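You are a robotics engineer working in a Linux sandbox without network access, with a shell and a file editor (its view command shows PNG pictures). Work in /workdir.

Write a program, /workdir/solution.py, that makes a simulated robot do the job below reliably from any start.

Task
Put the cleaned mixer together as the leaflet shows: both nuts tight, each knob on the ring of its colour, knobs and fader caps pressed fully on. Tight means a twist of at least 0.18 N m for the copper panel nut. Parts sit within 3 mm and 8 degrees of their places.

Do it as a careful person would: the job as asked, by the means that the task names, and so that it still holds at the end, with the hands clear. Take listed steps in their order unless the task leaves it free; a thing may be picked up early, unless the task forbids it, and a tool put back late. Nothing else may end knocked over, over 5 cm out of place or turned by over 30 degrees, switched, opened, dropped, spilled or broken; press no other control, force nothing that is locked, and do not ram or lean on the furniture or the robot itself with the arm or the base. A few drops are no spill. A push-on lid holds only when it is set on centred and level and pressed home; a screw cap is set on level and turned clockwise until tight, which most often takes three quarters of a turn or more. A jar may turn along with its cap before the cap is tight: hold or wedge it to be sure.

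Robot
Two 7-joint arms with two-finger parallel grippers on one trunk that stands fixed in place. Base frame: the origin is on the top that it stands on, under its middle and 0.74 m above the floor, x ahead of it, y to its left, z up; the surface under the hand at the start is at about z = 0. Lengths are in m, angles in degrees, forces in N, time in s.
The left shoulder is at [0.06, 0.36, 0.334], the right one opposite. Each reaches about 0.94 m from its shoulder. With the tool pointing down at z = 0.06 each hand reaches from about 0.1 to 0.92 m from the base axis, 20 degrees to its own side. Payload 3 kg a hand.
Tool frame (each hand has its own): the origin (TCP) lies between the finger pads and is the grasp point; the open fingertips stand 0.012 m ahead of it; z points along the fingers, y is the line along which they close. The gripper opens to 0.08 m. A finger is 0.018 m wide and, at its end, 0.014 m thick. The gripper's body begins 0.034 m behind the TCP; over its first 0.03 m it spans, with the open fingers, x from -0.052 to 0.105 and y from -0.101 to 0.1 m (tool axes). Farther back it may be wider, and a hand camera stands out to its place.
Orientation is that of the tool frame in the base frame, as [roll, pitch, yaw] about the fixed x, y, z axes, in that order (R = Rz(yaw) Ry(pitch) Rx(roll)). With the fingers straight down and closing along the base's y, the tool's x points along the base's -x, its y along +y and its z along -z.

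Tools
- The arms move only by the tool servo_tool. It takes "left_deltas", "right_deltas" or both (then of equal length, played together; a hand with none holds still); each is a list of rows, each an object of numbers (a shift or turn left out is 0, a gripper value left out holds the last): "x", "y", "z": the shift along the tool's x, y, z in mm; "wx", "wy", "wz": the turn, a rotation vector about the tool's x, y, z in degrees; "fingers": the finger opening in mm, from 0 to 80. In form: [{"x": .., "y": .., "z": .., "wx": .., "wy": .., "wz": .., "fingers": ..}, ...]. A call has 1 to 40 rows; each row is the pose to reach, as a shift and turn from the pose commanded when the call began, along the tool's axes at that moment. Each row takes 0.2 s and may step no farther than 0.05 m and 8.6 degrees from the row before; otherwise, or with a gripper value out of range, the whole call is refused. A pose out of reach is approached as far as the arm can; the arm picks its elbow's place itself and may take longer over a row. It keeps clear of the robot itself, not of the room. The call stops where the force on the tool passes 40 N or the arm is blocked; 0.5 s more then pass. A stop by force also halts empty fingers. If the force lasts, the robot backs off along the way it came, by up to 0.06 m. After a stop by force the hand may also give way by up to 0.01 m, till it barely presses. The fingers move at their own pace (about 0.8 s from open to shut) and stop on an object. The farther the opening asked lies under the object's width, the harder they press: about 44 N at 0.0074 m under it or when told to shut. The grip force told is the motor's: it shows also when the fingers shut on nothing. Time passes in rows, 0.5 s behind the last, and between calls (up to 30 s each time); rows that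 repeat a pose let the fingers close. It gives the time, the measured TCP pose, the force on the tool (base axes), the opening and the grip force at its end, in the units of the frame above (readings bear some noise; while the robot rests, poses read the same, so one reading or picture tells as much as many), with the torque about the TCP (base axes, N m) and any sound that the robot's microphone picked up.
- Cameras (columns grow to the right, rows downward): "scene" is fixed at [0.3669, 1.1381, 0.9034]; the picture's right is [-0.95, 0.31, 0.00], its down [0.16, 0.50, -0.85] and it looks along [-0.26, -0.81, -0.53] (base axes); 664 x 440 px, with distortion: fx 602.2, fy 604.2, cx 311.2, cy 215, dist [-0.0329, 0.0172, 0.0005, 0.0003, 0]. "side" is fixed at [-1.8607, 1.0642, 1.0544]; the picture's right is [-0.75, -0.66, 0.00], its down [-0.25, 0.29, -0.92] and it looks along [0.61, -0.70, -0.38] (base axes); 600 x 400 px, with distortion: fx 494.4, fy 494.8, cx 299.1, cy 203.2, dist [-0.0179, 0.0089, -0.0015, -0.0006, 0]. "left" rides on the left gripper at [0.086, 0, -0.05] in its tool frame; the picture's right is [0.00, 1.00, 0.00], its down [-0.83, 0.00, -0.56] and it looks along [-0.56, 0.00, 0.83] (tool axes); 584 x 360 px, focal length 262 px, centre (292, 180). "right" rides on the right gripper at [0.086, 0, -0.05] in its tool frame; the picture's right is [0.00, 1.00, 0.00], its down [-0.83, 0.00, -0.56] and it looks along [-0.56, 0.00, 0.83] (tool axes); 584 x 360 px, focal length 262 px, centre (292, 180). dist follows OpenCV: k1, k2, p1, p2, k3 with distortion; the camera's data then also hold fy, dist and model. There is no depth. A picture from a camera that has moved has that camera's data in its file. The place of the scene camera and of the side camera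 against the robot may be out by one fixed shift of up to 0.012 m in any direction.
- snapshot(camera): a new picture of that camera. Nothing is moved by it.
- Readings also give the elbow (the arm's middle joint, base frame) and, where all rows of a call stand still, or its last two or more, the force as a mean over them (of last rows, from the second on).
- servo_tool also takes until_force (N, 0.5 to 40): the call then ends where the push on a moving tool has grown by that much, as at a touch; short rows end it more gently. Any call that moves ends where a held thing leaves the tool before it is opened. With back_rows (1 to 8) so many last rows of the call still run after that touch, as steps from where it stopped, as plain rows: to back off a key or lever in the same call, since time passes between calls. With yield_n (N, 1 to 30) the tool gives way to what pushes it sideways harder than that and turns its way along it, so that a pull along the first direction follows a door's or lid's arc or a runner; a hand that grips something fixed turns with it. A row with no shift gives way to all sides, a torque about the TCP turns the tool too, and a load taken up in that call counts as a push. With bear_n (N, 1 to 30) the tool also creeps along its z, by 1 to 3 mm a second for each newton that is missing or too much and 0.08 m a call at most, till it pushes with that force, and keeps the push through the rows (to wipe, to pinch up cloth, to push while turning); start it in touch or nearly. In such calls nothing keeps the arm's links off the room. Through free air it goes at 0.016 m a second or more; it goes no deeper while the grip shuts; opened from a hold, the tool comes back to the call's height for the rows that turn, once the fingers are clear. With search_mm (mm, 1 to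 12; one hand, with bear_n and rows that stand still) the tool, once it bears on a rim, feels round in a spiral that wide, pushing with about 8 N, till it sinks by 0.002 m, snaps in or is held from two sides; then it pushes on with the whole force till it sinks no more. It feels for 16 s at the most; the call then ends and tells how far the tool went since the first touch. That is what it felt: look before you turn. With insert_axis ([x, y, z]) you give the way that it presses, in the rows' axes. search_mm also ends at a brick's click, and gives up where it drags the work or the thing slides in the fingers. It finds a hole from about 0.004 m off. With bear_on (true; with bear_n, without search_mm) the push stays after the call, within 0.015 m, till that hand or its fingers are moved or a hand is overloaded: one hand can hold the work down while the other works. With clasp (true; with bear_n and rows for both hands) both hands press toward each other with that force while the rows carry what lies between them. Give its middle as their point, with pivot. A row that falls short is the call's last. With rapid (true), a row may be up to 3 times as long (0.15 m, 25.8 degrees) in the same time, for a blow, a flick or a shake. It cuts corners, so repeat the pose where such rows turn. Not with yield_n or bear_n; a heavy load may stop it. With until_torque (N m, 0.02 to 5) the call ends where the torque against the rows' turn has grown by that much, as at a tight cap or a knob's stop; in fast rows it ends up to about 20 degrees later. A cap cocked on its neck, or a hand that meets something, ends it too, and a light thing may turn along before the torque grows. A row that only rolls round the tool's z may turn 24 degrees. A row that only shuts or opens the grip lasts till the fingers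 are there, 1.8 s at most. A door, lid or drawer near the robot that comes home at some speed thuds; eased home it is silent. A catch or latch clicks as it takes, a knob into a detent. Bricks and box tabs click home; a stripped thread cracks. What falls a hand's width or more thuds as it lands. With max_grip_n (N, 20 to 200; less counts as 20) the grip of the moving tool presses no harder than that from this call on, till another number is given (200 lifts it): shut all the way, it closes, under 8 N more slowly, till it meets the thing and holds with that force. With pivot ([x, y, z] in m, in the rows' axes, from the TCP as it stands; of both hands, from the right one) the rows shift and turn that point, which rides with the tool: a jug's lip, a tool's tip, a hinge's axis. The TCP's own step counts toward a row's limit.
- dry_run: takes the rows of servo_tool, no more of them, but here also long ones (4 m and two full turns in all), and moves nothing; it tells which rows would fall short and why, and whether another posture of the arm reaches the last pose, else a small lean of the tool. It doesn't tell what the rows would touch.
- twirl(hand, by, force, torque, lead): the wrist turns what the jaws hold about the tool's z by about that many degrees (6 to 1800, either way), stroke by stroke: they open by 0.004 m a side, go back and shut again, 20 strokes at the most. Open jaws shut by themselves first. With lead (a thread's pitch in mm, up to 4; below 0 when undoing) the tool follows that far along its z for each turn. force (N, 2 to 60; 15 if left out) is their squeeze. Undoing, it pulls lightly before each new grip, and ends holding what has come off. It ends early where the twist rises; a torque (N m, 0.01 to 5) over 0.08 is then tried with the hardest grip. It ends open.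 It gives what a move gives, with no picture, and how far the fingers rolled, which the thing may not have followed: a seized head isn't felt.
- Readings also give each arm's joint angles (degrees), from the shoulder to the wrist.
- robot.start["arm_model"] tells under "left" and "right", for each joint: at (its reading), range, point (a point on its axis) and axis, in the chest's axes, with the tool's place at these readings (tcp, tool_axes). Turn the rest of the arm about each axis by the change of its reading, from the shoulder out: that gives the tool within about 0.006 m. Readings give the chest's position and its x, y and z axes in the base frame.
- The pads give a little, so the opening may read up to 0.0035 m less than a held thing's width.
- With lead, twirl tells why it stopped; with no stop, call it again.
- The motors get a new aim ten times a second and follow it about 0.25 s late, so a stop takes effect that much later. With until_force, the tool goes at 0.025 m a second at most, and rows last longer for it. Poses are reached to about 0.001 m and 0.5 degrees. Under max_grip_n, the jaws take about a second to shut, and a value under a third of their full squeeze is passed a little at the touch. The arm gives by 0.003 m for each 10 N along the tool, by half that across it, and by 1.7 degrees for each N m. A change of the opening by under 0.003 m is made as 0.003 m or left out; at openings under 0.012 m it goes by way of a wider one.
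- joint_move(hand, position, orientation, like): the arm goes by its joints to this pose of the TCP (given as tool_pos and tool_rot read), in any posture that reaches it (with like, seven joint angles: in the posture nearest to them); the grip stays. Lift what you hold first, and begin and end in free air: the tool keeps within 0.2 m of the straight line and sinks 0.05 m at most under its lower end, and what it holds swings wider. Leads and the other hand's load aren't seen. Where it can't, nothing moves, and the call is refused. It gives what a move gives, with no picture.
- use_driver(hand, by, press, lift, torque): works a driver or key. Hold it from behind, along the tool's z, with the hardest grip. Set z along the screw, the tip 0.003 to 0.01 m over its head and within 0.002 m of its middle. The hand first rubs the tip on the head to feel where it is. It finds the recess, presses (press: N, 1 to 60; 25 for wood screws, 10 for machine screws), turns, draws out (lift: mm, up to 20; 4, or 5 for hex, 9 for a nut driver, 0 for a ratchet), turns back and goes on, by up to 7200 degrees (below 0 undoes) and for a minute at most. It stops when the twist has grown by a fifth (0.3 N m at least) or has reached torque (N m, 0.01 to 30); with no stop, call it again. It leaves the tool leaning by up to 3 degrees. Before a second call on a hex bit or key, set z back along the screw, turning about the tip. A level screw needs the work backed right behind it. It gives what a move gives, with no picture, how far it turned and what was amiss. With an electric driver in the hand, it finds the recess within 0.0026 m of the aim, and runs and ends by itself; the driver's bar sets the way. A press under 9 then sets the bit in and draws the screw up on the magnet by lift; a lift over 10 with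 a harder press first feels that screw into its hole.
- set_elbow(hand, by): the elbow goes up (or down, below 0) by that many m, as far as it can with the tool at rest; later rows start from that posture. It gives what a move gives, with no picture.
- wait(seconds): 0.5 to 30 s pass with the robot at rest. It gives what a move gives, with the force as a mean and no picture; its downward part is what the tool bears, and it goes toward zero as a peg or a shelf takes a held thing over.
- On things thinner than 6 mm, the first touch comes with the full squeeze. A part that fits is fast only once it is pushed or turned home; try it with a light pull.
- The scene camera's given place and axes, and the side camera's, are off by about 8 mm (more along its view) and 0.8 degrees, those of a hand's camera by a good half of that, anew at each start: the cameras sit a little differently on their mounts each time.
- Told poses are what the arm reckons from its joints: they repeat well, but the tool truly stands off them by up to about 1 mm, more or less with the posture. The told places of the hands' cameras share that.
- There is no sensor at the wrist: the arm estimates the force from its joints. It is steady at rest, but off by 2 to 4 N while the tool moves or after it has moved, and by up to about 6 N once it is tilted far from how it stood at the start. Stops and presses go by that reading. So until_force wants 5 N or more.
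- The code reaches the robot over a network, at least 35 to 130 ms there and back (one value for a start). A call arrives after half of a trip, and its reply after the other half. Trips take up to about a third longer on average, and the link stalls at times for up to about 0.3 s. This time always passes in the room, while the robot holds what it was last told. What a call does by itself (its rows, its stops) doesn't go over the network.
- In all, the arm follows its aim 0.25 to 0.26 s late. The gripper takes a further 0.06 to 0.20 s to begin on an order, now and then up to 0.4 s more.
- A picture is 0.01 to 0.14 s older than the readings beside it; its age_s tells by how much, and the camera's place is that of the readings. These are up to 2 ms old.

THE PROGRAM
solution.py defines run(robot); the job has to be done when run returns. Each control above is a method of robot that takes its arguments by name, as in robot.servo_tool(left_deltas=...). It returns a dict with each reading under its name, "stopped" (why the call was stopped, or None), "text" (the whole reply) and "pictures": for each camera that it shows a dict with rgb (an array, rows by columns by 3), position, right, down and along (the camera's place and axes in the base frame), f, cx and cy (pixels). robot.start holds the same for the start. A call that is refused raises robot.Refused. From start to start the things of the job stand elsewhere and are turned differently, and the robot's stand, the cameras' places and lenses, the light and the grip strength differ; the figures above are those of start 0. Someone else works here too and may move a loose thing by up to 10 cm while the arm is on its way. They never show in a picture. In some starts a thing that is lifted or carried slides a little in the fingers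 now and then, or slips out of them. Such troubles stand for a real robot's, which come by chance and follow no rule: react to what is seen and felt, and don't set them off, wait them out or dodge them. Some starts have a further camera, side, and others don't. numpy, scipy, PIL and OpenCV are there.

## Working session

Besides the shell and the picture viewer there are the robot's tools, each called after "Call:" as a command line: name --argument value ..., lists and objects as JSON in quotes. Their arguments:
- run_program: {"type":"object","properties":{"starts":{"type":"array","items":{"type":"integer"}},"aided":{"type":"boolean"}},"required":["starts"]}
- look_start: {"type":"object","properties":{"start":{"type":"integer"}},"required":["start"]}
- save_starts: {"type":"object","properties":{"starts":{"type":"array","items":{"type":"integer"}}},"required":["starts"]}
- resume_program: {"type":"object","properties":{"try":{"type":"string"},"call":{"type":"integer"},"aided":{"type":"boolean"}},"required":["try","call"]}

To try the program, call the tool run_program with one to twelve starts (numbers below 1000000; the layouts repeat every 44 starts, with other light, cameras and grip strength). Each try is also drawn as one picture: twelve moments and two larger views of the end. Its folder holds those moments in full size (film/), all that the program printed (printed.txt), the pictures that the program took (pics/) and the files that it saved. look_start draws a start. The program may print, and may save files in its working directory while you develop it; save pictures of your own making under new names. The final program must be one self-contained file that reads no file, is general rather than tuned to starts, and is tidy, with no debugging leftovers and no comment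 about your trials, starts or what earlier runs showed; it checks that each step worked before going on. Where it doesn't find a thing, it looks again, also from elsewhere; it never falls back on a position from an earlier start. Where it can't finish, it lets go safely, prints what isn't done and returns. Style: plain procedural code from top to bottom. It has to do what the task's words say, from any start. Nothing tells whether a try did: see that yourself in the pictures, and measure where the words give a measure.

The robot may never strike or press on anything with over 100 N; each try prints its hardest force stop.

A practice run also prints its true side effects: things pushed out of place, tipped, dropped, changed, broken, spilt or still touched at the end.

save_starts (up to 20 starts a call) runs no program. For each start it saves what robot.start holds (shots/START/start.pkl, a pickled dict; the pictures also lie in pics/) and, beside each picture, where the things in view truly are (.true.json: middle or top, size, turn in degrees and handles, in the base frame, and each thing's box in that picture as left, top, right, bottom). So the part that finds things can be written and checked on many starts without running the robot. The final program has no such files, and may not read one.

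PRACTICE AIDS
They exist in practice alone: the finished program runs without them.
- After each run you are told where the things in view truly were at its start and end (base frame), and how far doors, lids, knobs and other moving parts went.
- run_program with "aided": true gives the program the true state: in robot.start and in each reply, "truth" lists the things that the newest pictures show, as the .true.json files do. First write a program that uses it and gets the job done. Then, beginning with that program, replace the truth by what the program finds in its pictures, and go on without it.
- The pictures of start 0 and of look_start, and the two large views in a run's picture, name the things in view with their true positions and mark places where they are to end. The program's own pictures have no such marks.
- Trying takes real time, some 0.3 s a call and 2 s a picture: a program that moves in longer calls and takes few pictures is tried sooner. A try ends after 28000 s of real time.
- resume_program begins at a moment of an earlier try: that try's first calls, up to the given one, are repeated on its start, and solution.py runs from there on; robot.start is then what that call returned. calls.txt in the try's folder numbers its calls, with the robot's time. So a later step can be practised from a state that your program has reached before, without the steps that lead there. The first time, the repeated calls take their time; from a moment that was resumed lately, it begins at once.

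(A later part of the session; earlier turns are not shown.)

Call:
resume_program --try "021_start7" --call 284

```text
start 7: the program ran to its end; ended at 641 s after 2 calls; force stops 0; side effects: none; picture: runs/022_start7/film.png
truly, at the start (base frame, m): channel card middle [0.42, -0.27, 0.031], turned -90.0 degrees; channel card middle [0.501, -0.468, 0.031], turned -160.0 degrees; channel card middle [0.364, -0.493, 0.031], turned 52.0 degrees; mixer panel middle [0.41, 0.16, 0.04], turned -90.0 degrees; copper panel nut middle [0.193, 0.042, 0.007], turned 107.0 degrees; copper panel nut middle [0.195, 0.147, 0.007], turned -79.0 degrees; blue knob middle [0.24, -0.363, 0.021], turned -158.0 degrees; white knob middle [0.166, -0.083, 0.009], turned -40.0 degrees; fader cap middle [0.271, -0.45, 0.02], turned -180.0 degrees; blue knob middle [0.234, -0.212, 0.021], turned 150.0 degrees; white knob middle [0.191, -0.106, 0.009], turned 17.0 degrees; fader cap middle [0.221, -0.461, 0.02], turned -77.0 degrees; blue knob middle [0.266, 0.081, 0.021], turned 120.0 degrees; white knob middle [0.173, -0.212, 0.009], turned 130.0 degrees; fader cap middle [0.265, -0.124, 0.02], turned -16.0 degrees; mixer leaflet middle [0.641, -0.1, 0.133], turned -90.0 degrees
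truly, at the end (base frame, m): channel card middle [0.416, -0.045, 0.049], turned -90.0 degrees; channel card middle [0.415, -0.1, 0.049], turned -90.0 degrees; channel card middle [0.415, -0.154, 0.049], turned -90.0 degrees; mixer panel middle [0.415, -0.098, 0.068], turned -90.0 degrees; copper panel nut middle [0.481, -0.19, 0.062], turned 133.0 degrees; copper panel nut middle [0.481, -0.008, 0.062], turned -45.0 degrees; white knob middle [0.166, -0.083, 0.009], turned -40.0 degrees; blue knob middle [0.453, -0.1, 0.065], turned -118.0 degrees; white knob middle [0.191, -0.106, 0.009], turned 17.0 degrees; blue knob middle [0.453, -0.154, 0.065], turned 89.0 degrees; fader cap middle [0.265, -0.124, 0.02], turned -16.0 degrees; brown job board middle [0.365, -0.1, 0.012], turned -90.0 degrees; mixer case middle [0.415, -0.099, 0.037], turned -90.0 degrees; work shorts middle [0.228, -0.92, 0.003], its own corners (two of the hem, then the upper outer ends) [[-0.01, -0.603, 0.006], [-0.009, -1.237, 0.006], [0.47, -1.118, 0.007], [0.469, -0.725, 0.011]], the middle of its top edge [0.47, -0.92, 0.002], 100% lying open
Not done: probe
```

```bash
cd /workdir && cat runs/022_start7/notes.txt | cut -c1-200; python3 -c "
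import cv2,numpy as np,glob
ims=[cv2.imread(f) for f in sorted(glob.glob('runs/022_start7/now_*.png'))]
H=max(i.shape[0] for i in ims); cv2.imwrite('pics/a.png',np.hstack([np.pad(i,((0,H-i.shape[0]),(0,0),(0,0))) for i in ims]))"
```

```text
[ 640.7 #280] left (251 -363 111.4 yaw -150 pitch -0) [34.2, 84.2, 80.2, 69.5, -81.0, 82.6, -47.2] [0.2749, 0.1152, 0.3519]
[ 640.7 #280] right (361 -621 278.0 yaw -20 pitch 0) [-15.6, -24.1, -25.2, 149.8, -12.2, 53.1, -11.5] [-0.0079, -0.3771, 0.653]
[ 640.7 #282] END ['probe'] []
```

View /workdir/pics/a.png

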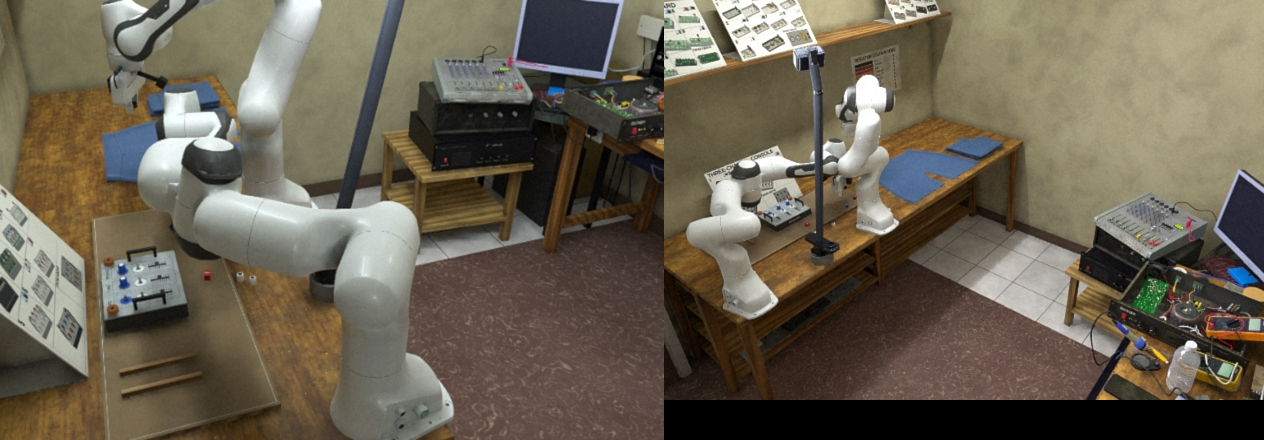

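```bash
cd /workdir; wc -l src/*.py dev/dbg.py; cat src/10_geo.py src/20_motion.py
```

```text
   82 src/10_geo.py
  120 src/20_motion.py
  188 src/30_vision.py
  139 src/40_models.py
  104 src/45_scene.py
  226 src/50_parts.py
  131 src/60_travel.py
  224 src/70_find.py
  189 src/80_handle.py
  157 src/85_large.py
  205 src/90_small.py
   77 src/99_run.py
   94 dev/dbg.py
 1936 total
import cv2
import numpy as np
from scipy.optimize import least_squares
from scipy.spatial.transform import Rotation

MM = 0.001
HANDS = ('left', 'right')
OTHER = {'left': 'right', 'right': 'left'}
SIDE = {'left': 1, 'right': -1}
UP = np.array([0.0, 0.0, 1.0])


# ------------------------------------------------------------------ poses

def pose(xyz=(0, 0, 0), rot=None):
    T = np.eye(4)
    T[:3, 3] = xyz
    if rot is not None:
        T[:3, :3] = rot
    return T


def turn(axes, degrees):
    return Rotation.from_euler(axes, degrees, degrees=True).as_matrix()


def spin(vector):
    return Rotation.from_rotvec(vector).as_matrix()


def nudge(six):
    return pose(six[:3], spin(six[3:6]))


def six_of(T):
    return np.r_[T[:3, 3], Rotation.from_matrix(T[:3, :3]).as_rotvec()]


def inv(T):
    return pose(-T[:3, :3].T @ T[:3, 3], T[:3, :3].T)


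def apply(T, points):
    return np.asarray(points) @ T[:3, :3].T + T[:3, 3]


def raised(T, height):
    return pose((0, 0, height)) @ T


def norm(v):
    return np.linalg.norm(v, axis=-1)


def unit(v):
    return np.asarray(v) / np.maximum(norm(v), 1e-12)[..., None]


def wrap(degrees, period=360):
    return (degrees + period / 2) % period - period / 2


def yaw_of(T):
    return np.degrees(np.arctan2(T[1, 0], T[0, 0]))


def tilt_of(T):
    return np.degrees(np.arccos(np.clip(T[2, 2], -1, 1)))


def gap(A, B):
    """Distance and angle (degrees) between two poses."""
    d = six_of(inv(A) @ B)
    return norm(d[:3]), np.degrees(norm(d[3:]))


def swing(a, b):
    """Rotation vector of the shortest turn from direction a to direction b."""
    axis = np.cross(a, b)
    return unit(axis) * np.arctan2(norm(axis), np.dot(a, b))


# ------------------------------------------------------------------ arms

DOWN = np.diag([-1.0, 1.0, -1.0])
NOW = {}        # newest readings
HEARD = []      # sounds so far


def tool(hand):
    return pose(NOW[hand + '_tool_pos'], turn('xyz', NOW[hand + '_tool_rot']))


def opening(hand):
    return NOW[hand + '_gripper_width']


def downward(xyz, yaw, pitch=0):
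    """Tool pose with the fingers down; a positive pitch raises the camera's side."""
    return pose(xyz, turn('z', yaw) @ turn('y', pitch) @ DOWN)


def from_shoulder(hand, xyz):
    return np.array([xyz[0] - 0.06, xyz[1] - 0.36 * SIDE[hand]])


def bearing(hand, xyz):
    x, y = from_shoulder(hand, xyz)
    return np.degrees(np.arctan2(y, x))


def lean_and_roll(T):
    lean = swing(-UP, T[:3, 2])
    return lean, yaw_of(spin(-lean) @ T[:3, :3] @ DOWN)


def wrist_at(hand, T):
    """About where the last joint stands with the tool at T."""
    return wrap(SIDE[hand] * (lean_and_roll(T)[1] - bearing(hand, T[:3, 3])) + 45) - 45


def path(hand, start, goals, step):
    """Poses from the start through the goals, rolling the way that the wrist's range allows."""
    poses = []
    for goal in goals:
        (lean0, roll0), (lean1, _) = lean_and_roll(start), lean_and_roll(goal)
        roll = SIDE[hand] * (wrist_at(hand, goal) - wrist_at(hand, start))
        roll += bearing(hand, goal[:3, 3]) - bearing(hand, start[:3, 3])
        shift = goal[:3, 3] - start[:3, 3]
        angle = np.hypot(roll, np.degrees(norm(lean1 - lean0)))
        count = int(np.ceil(max(norm(shift) / step, angle / min(7.5, 400 * step), 1) - 0.02))
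        for s in np.arange(1, count + 1) / count:
            rot = spin(lean0 + s * (lean1 - lean0)) @ turn('z', roll0 + s * roll) @ DOWN
            poses.append(pose(start[:3, 3] + s * shift, rot))
        start = goal
    return poses


def rows_for(hand, poses, **extra):
    rows, vector = [], np.zeros(3)
    for T in poses:
        d = six_of(inv(tool(hand)) @ T)
        vector = min((d[3:], d[3:] - 2 * np.pi * unit(d[3:])), key=lambda v: norm(v - vector))
        rows.append(dict(zip(('x', 'y', 'z', 'wx', 'wy', 'wz'), np.r_[d[:3] / MM, np.degrees(vector)].tolist()), **extra))
    return rows


def servo(robot, rows, **options):
    reply = robot.servo_tool(**{hand + '_deltas': r for hand, r in rows.items()}, **options)
    NOW.update(reply)
    HEARD.extend(line for line in reply['text'].splitlines() if line.startswith('heard'))
    trace(rows, options, reply)
    return reply


def move(robot, goals, step=0.04, fingers=None, **options):
    """Takes each hand through its goals; returns why it stopped short, or None."""
    paths = {hand: path(hand, tool(hand), g if isinstance(g, list) else [g], step) for hand, g in goals.items()}
    length = max(len(p) for p in paths.values()) + 1
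    paths = {hand: p + p[-1:] * (length - len(p)) for hand, p in paths.items()}
    extra = {} if fingers is None else {'fingers': float(fingers / MM)}
    chunk = int(np.ceil(length / np.ceil(length / (22 if step > 0.01 else 40))))
    for first in range(0, length, chunk):
        parts = {hand: p[first:first + chunk] for hand, p in paths.items()}
        reply = servo(robot, {hand: rows_for(hand, p, **extra) for hand, p in parts.items()}, **options)
        if reply['stopped']:
            return reply['stopped']
        if 'out of reach' in reply['text'] and any(np.greater(gap(tool(hand), p[-1]), (2 * MM, 1.5)).any()
                                                   for hand, p in parts.items()):
            return 'out of reach'
    return None


def settle(robot, hand, T):
    """Moves to T, and makes up for what is left over."""
    stop = move(robot, {hand: T}, 0.02)
    if not stop and np.greater(gap(tool(hand), T), (0.35 * MM, 0.25)).any():
        stop = move(robot, {hand: T})
    return stop


def grip(robot, hand, width, **options):
    servo(robot, {hand: [{'fingers': float(width / MM)}] * 2}, **options)


def rise(robot, hand, height):
    return move(robot, {hand: raised(tool(hand), height)}, 0.02)


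def lower(robot, hand, T, step, beyond=0.0):
    """Lowers the tool to T, and beyond, till it touches something; gives how high above T it ended."""
    for _ in range(3):
        before = tool(hand)[2, 3]
        stop = move(robot, {hand: raised(T, -beyond)}, step, until_force=7)
        height = tool(hand)[2, 3] - T[2, 3]
        if not stop or height < 2.5 * MM or before - tool(hand)[2, 3] < 1.5 * MM:
            break
    return height


def holding(hand):
    return opening(hand) > 4 * MM and NOW[hand + '_gripper_force'] > 8
```

```bash
cd /workdir; cat src/60_travel.py src/70_find.py
```

```text
# ------------------------------------------------------------------ getting about

def lattice(x, y, z, step):
    """Points that fill three ranges in mm."""
    axes = [np.linspace(low, high, int(np.ceil((high - low) / step)) + 1) for low, high in (x, y, z)]
    return np.stack(np.meshgrid(*axes), -1).reshape(-1, 3) * MM


PALM = np.vstack([lattice((-22, 22), (-102, 102), (-34, -34), 8), lattice((-52, -52), (-17, 17), (-82, -45), 10),
                  lattice((-44, -28), (-17, 17), (-45, -45), 10), lattice((30, 100), (-14, 14), (-49, -49), 10),
                  lattice((112, 112), (-14, 14), (-68, -68), 10)] +
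                 [lattice((x, x), (-102, 102), (z, z), 12) for x, z in ((-28, -60), (28, -60), (-33, -100), (33, -100))])
FINGER = np.vstack([lattice((-9, 9), (0, 14), (12, 12), 4.7), lattice((-9, 9), (0, 14), (0, 0), 7),
                    lattice((-10, 10), (5, 19), (-10, -10), 7), lattice((-11, 11), (12, 26), (-20, -20), 7)])
PARKED_JOINTS = [-41, -23, 0, 150, 0, 52, -21]
BALL = 0.072 * unit([p for p in lattice((-3, 3), (-3, 3), (-3, 0), 1) if np.abs(p).max() > 2.5 * MM])


def hull(width, kind=None, held=None):
    """Points on the hand, and on the thing that it holds, in the tool's frame."""
    finger = FINGER + (0, width / 2, 0)
    return np.vstack([PALM, finger, finger * (1, -1, 1)] + ([apply(held, p) for p in BODY[kind]] if kind else []))


def wrist_points(hand, T):
    """The middles of the last joint and of the wrist, and how far the wrist is from the shoulder."""
    shoulder, back = np.array([0.06, 0.36 * SIDE[hand], 0.334]), apply(T, (0, 0, -0.207))
    wrist = back + 0.088 * unit(np.cross(T[:3, 2], np.cross(shoulder - back, T[:3, 2])))
    return back, wrist, norm(wrist - shoulder)


def clearance(hand, T, points, heights):
    back, wrist, _ = wrist_points(hand, T)
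    return headroom(heights, np.vstack([apply(T, points), back + BALL, wrist + BALL]))


def strain(hand, T):
    """How awkward the pose is for the arm: 0 for easy, 1 and more for hopeless."""
    stretch, hand_points = wrist_points(hand, T)[2], apply(T, PALM)
    column = min(norm(from_shoulder(h, hand_points.T).T).min() for h in HANDS)
    return max(0, (0.27 - stretch) / 0.08, (stretch - 0.66) / 0.05, (0.115 - column) / 0.022,
               (abs(wrist_at(hand, T) + 45) - 120) / 35)


def kept_out(hand, T):
    """The pose pushed away from both arms' columns, to where the tool can turn as it likes."""
    for column, least in ((OTHER[hand], 0.24), (hand, 0.33)):
        out = from_shoulder(column, T[:3, 3])
        T = pose((*(unit(out) * max(0, least - norm(out))), 0)) @ T
    return T


def route(hand, start, goal, points, heights, margin=0.014):
    """Poses from above the start to above the goal that pass round the columns and over everything else."""
    keys = [start]
    if np.greater(gap(start, goal), (0.08, 20)).any():
        keys += [kept_out(hand, T) for T in path(hand, kept_out(hand, start), [kept_out(hand, goal)], 0.035)]
        keys.insert(1, kept_out(hand, start))
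    poses = [start]
    for key in keys[1:] + [goal]:
        if np.greater(gap(poses[-1], key), (2 * MM, 1)).any() or key is goal:
            poses += path(hand, poses[-1], [key], 0.035)
    levels = np.array([T[2, 3] + margin - clearance(hand, T, points, heights) for T in poses])
    levels = [max(levels[max(0, k - 2):k + 3].max(), T[2, 3]) for k, T in enumerate(poses)]
    return [raised(T, z - T[2, 3]) for T, z in zip(poses, levels)]


def skyline(without=None):
    """The height map for travel: generous, and above any loose part that has not been seen."""
    return np.maximum(relief(0.014, [without]), 0.04)


def travel(robot, hand, goal, thing=None, held=None, fingers=None):
    """Takes the hand to the goal, or straight above it; returns why it stopped short, or None."""
    make_way(robot, hand)
    kind = thing and thing['kind']
    margin = {'panel': 0.04, 'card': 0.022}.get(kind, 0.014)        # a long thing may tip in the fingers on the way
    poses = route(hand, tool(hand), goal, hull(max(opening(hand), fingers or 0), kind, held), skyline(thing), margin)
    stop = poses[0][2, 3] > tool(hand)[2, 3] + 8 * MM and move(robot, {hand: poses[0]}, 0.025)
    stop = stop or move(robot, {hand: poses[1:]}, 0.04, fingers)
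    if stop: note('travel stopped', hand, short(stop), show(tool(hand)), 'goal', show(goal))
    return stop or None


def park_pose(hand):
    return downward((0.36, 0.62 * SIDE[hand], 0.28), 20 * SIDE[hand])


def is_parked(hand):
    return gap(tool(hand), park_pose(hand))[0] < 0.08


def park(robot, hand):
    """Takes the hand out of the way, and unwinds the arm if it has got stuck or twisted on the way."""
    goal = park_pose(hand)
    for _ in range(3):
        if is_parked(hand):
            return
        poses = route(hand, tool(hand), goal, hull(opening(hand)), skyline())
        stop = move(robot, {hand: raised(poses[0], 0.02)}, 0.025) or move(robot, {hand: poses[1:]}, 0.045)
        if stop:
            rise(robot, hand, 0.06)
        twisted = np.abs(np.subtract(NOW[hand + '_joint angles'], PARKED_JOINTS)).max() > 100
        if (stop or twisted) and tool(hand)[2, 3] > 0.17:
            angles = Rotation.from_matrix(goal[:3, :3]).as_euler('xyz', degrees=True)
            try:
                NOW.update(robot.joint_move(hand=hand, position=goal[:3, 3].tolist(), orientation=angles.tolist(), like=PARKED_JOINTS))
            except robot.Refused:
                pass


def make_way(robot, hand):
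    park(robot, OTHER[hand])


def can_follow(robot, hand, stops):
    """Whether the arm can go from stop to stop, coming down to each from above."""
    make_way(robot, hand)
    poses, start, heights = [], tool(hand), skyline()
    for stop in stops:
        way = route(hand, start, stop, hull(0.04), heights)
        poses += way[:-1:int(np.ceil(len(way) / (36 // len(stops) - 2)))] + [way[-1], stop]
        start = stop
    try:
        reply = robot.dry_run(**{hand + '_deltas': rows_for(hand, poses)})
    except robot.Refused:
        return False
    if 'every row' not in reply['text']: note('  dry run fails', hand, [show(T) for T in stops], extra_text(reply)[:150])
    return 'every row' in reply['text']


# ------------------------------------------------------------------ finding things

SURE = 0.33         # the agreement from which a small part counts as seen
MEASURED = {}       # per hand: the pose of the case as that hand sees it


def hand_for(xyz):
    return 'left' if xyz[1] > 0 else 'right'


def view_of(robot, hand, target, distance, yaw=0, pitch=25):
    travel(robot, hand, viewpoint(target, distance, yaw, pitch), fingers=0.08)
    return look(robot, hand)


def note_layout(views):
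    """Takes the work board, the leaflet and the panel's strips from the first views; tells whether they show them."""
    rough, score = max((match(view, CASE, BOARD_Z + RAIL_Z)[0] for view in views), key=lambda r: r[1])
    panel = next((T for T in (panel_in(view, PANEL_Z) for view in views) if T is not None), None)
    note('layout', show(rough), score, panel is not None and show(panel))
    if score < 0.55 or panel is None:
        return False
    board = level_at(case_near(views, rough)[0], BOARD_Z + RAIL_Z)
    if MEASURED and gap(board, SCENE['case'])[0] < 0.015:
        board = SCENE['case']
    SCENE.update(board=board, leaflet=leaflet_in(views, board), rest=level_at(panel, PANEL_Z))
    note('board', show(board), 'leaflet', show(SCENE['leaflet']))
    return True


def find_layout(robot):
    """Finds the case, the leaflet and the panel roughly; gives the views, or None."""
    move(robot, {hand: pose((-0.08, 0, 0.03)) @ tool(hand) for hand in HANDS})
    views = []
    for left, right, pitch in ((0.14, -0.32, 20), (0.33, -0.1, 26), (0.05, -0.45, 14)):
        move(robot, {hand: viewpoint((0.44, y, 0), 0.37, 0, pitch) for hand, y in zip(HANDS, (left, right))}, fingers=0.08)
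        views += [look(robot, hand) for hand in HANDS]
        if note_layout(views):
            SCENE.update(case=SCENE['board'], panel={'kind': 'panel', 'pose': SCENE['rest']})
            return views
    return None


def find_panel(robot, hand):
    """Looks for the panel round where it was last."""
    centre = SCENE['panel']['pose'][:3, 3]
    for distance, yaw, pitch in ((0.28, 0, 28), (0.36, -25, 20), (0.36, 25, 30)):
        view = view_of(robot, hand, centre, distance, yaw, pitch)
        for z in (centre[2], PANEL_Z, BOARD_Z + RIM_Z + 0.01, BOARD_Z + PLATE, 0.04):
            T = panel_in(view, z)
            if T is not None:
                SCENE['panel']['pose'] = T
                return True
    return False


def calibrate(robot, hand):
    """Finds how the hand's camera sits, by viewing the panel from four sides."""
    for attempt in range(4):
        panel = SCENE['panel']['pose']
        facing = bearing(hand, panel[:3, 3]) + 8 * attempt
        views = []
        for yaw, pitch, aside in ((0, 15, 0.045), (-60, 5, -0.045), (-120, 25, 0.045), (55, 10, -0.045)):
            yaw = facing + SIDE[hand] * yaw
            views.append(view_of(robot, hand, panel[:3, 3] + SIDE[hand] * aside * turn('z', yaw)[:, 1], 0.21, yaw, pitch))
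        result = mount_from(views, panel)
        if result:
            MOUNT[hand], SCENE['panel']['pose'] = result
            return True
        find_panel(robot, hand)
    return False


def find_mixer(robot, hand):
    """Looks for the mixer from further off, in case it has been moved."""
    view = view_of(robot, hand, SCENE['case'][:3, 3], 0.3)
    model, height = (PANEL, SEAT_Z['panel']) if is_fitted('panel', (0, 0)) else (CASE, 0)
    T, share = case_near([view], raised(match(view, model, BOARD_Z + RAIL_Z + height)[0][0], -height))
    note('mixer found', show(T), round(share, 2))
    if share > 0.7:
        note_case(T)


def measure_case(robot, hand):
    """Measures where the open case stands, as exactly as this hand can tell."""
    for height in (0.12, 0.15, 0.1):
        fits = []
        for y in (-0.04, 0.04):
            travel(robot, hand, SCENE['case'] @ downward((0, y, height), 0, 8), fingers=0.08)
            fits.append(case_near([look(robot, hand)], SCENE['case']))
        (A, B), shares = zip(*fits)
        note('measured', hand, show(A), show(B), np.round(shares, 2))
        if min(shares) > (0.5 if SCENE['fitted'] else 0.8) and gap(A, B)[0] < 4 * MM:
            MEASURED[hand] = A @ nudge(six_of(inv(A) @ B) / 2)
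            note_case(MEASURED[hand])
            return True
        find_mixer(robot, hand)
    return False


def add_cards(view, levels=(BOARD_Z,)):
    """Brings the list of loose cards up to date with what the view shows."""
    for card in list(SCENE['cards']):
        if visible(view, apply(card['pose'], CARD['edges'][:, :3])).mean() > 0.9 and card_near(view, card['pose']) is None:
            forget(card)
    for z in levels:
        for rough, score in match(view, CARD, z + PCB, 5):
            T = card_near(view, rough) if score > 0.35 else None
            if T is not None and all(gap(T, card['pose'])[0] > 0.015 for card in SCENE['cards'] + SCENE['fitted']):
                SCENE['cards'].append({'kind': 'card', 'pose': T})
    note('cards', [show(c['pose']) for c in SCENE['cards']])


def find_cards(robot, near, count=1):
    """Looks for loose cards, first near the place given and then all over the board."""
    board = apply(SCENE['board'], [(0, y, 0) for y in (-0.3, -0.05, -0.5, 0.25)])
    for target, yaw, pitch in [(near, 0, 28)] + [(p, yaw, pitch) for yaw, pitch in ((0, 30), (25, 15)) for p in board]:
        add_cards(view_of(robot, hand_for(target), (*target[:2], BOARD_Z), 0.3, yaw, pitch), (BOARD_Z, BOARD_Z + RIM_Z - 0.01))
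        if len(SCENE['cards']) >= count:
            return True
    return False


def support(part, views):
    """How well the views that show its place bear the part out, the nearer ones counting more."""
    votes = [(agreement(view, part), norm(eye(view)[:3, 3] - part['pose'][:3, 3]) ** -2) for view in views]
    votes = [vote for vote in votes if vote[0] is not None]
    return np.average([v for v, _ in votes], weights=[w for _, w in votes]) if votes else None


def add_parts(views, z=0.015, sought=None):
    """Brings the list of small loose parts up to date with what the views show on a level.
    A part that was taken for something else may turn out to be of the kind sought."""
    kinds = {kind for kind, place in SMALL_STEPS if not is_fitted(kind, place) and (z < 0.02 or kind == sought)}
    for part in list(SCENE['loose']):
        if support(part, views) is not None and support(part, views) < 0.1:
            forget(part)
    heights, options = relief(without=SCENE['loose']), []
    sighted = [(score, kind, place, view) for view in views for kind in sorted(kinds) for score, place in spots(view, kind, z)]
    for _, kind, place, view in sorted(sighted, key=lambda spot: -spot[0]):
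        level = ground(heights, place) + 0.009
        place = on_level(view, project(view, place), level)
        taken = (loose(kind) if kind == sought else SCENE['loose']) + [p for p in options if p['kind'] == kind]
        if abs(level - z) > 0.016 or min(norm(from_shoulder(hand, place)) for hand in HANDS) < 0.1 \
                or apply(inv(SCENE['leaflet']), place)[0] > -0.01 or any(norm((p['pose'][:3, 3] - place)[:2]) < 0.014 for p in taken):
            continue
        part = {'kind': kind, 'pose': pose(place), 'views': views}
        if (support(part, views) or 0) > -0.25:
            fit_part(part, views, heights)
            part['sure'] = support(part, views) or 0
            options.append(part)
    for part in sorted(options, key=lambda p: -p['sure']):
        rivals = [p for p in SCENE['loose'] if gap(part['pose'], p['pose'])[0] < 0.014]
        if part['sure'] > SURE and all(part['kind'] == sought != p['kind'] and p['sure'] < part['sure'] + 0.1 for p in rivals):
            for rival in rivals:
                forget(rival)
            SCENE['loose'].append(part)
            note('  found', part['kind'], show(part['pose']), round(part['sure'], 2))
        elif part['sure'] > 0.2: note('  rejected', part['kind'], show(part['pose']), round(part['sure'], 2))


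def survey(robot, sought=None, yaw=0, pitch=30, x=0.24):
    """Looks over the strip in front of the mixer."""
    views = []
    for hand, ys in (('left', (0.3, 0.08)), ('right', (-0.14, -0.36))):
        views += [view_of(robot, hand, (x, y, 0), 0.3, SIDE[hand] * yaw, pitch) for y in ys]
    add_parts(views, sought=sought)


def look_round(robot, kind, place):
    """Looks for small parts round a place, and for one of the kind on the panel too."""
    hand, target = hand_for(place), (np.clip(place[0], 0.22, 0.46), place[1], 0.02)
    views = [view_of(robot, hand, target, 0.27, yaw, pitch) for yaw, pitch in ((-15, 32), (15, 18))]
    for z in (0.015, SCENE['panel']['pose'][2, 3] + 0.009):
        add_parts(views, z, kind)


def find_part(robot, kind, near):
    """Searches for a small part of the kind, further and further afield."""
    beside = apply(SCENE['board'], [(0, y, 0) for y in (0, -0.25, 0.25, -0.48)])
    for search, arguments in [(look_round, [near]), (survey, [20, 24, 0.22])] + [(look_round, [p]) for p in beside]:
        search(robot, kind, *arguments)
        if loose(kind):
            return True
    return False


def part_near(view, part):
    """A small part's pose from a close view, or None if it isn't there."""
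    part['views'] = [view] + (part['views'] if (agreement(view, part) or 0) > 0.1 else [])
    fit_part(part, part['views'], relief(without=SCENE['loose']))
    sure = agreement(view, part) or 0
    options = []
    if part['kind'] == 'nut' and abs(part['pose'][2, 2]) > 0.99:
        options = NUT_FACES.items()
    elif part['kind'] != 'cap' and part['pose'][2, 2] > 0.99:
        options = [(0, MARK[part['kind']])]
    best = 0.7
    for angle, face in options:
        T, share = fit([view], face, pose(part['pose'][:3, 3]), (3, 3, 0.1, 0.1, 0.1, 0.1), (5, 3, 2))
        note('  face', angle, round(share, 2), (T - part['pose'])[:2, 3] / MM, 'tilt was %.0f' % tilt_of(part['pose']))
        if share > best:
            part['pose'], sure, best = pose(T[:3, 3], turn('x', angle)), 1, share
    note('  agreement', round(sure, 2))
    if sure < (0.15 if part['sure'] > 0.45 else SURE):
        return None
    part['sure'] = max(part['sure'], sure)
    return part['pose']


def inspect(robot, hand, thing):
    """Has a close look at a thing and corrects its pose; tells whether it is there."""
    view = look(robot, hand)
    if thing['kind'] == 'panel':
        T, share = fit([view], PANEL, thing['pose'], FREE)
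        T = T if share > 0.75 else None
    else:
        T = card_near(view, thing['pose']) if thing['kind'] == 'card' else part_near(view, thing)
    note('inspect', thing['kind'], T is not None and show(T), check(thing['kind'], T if T is not None else thing['pose']))
    if T is not None:
        thing['pose'] = T
    return T is not None
```

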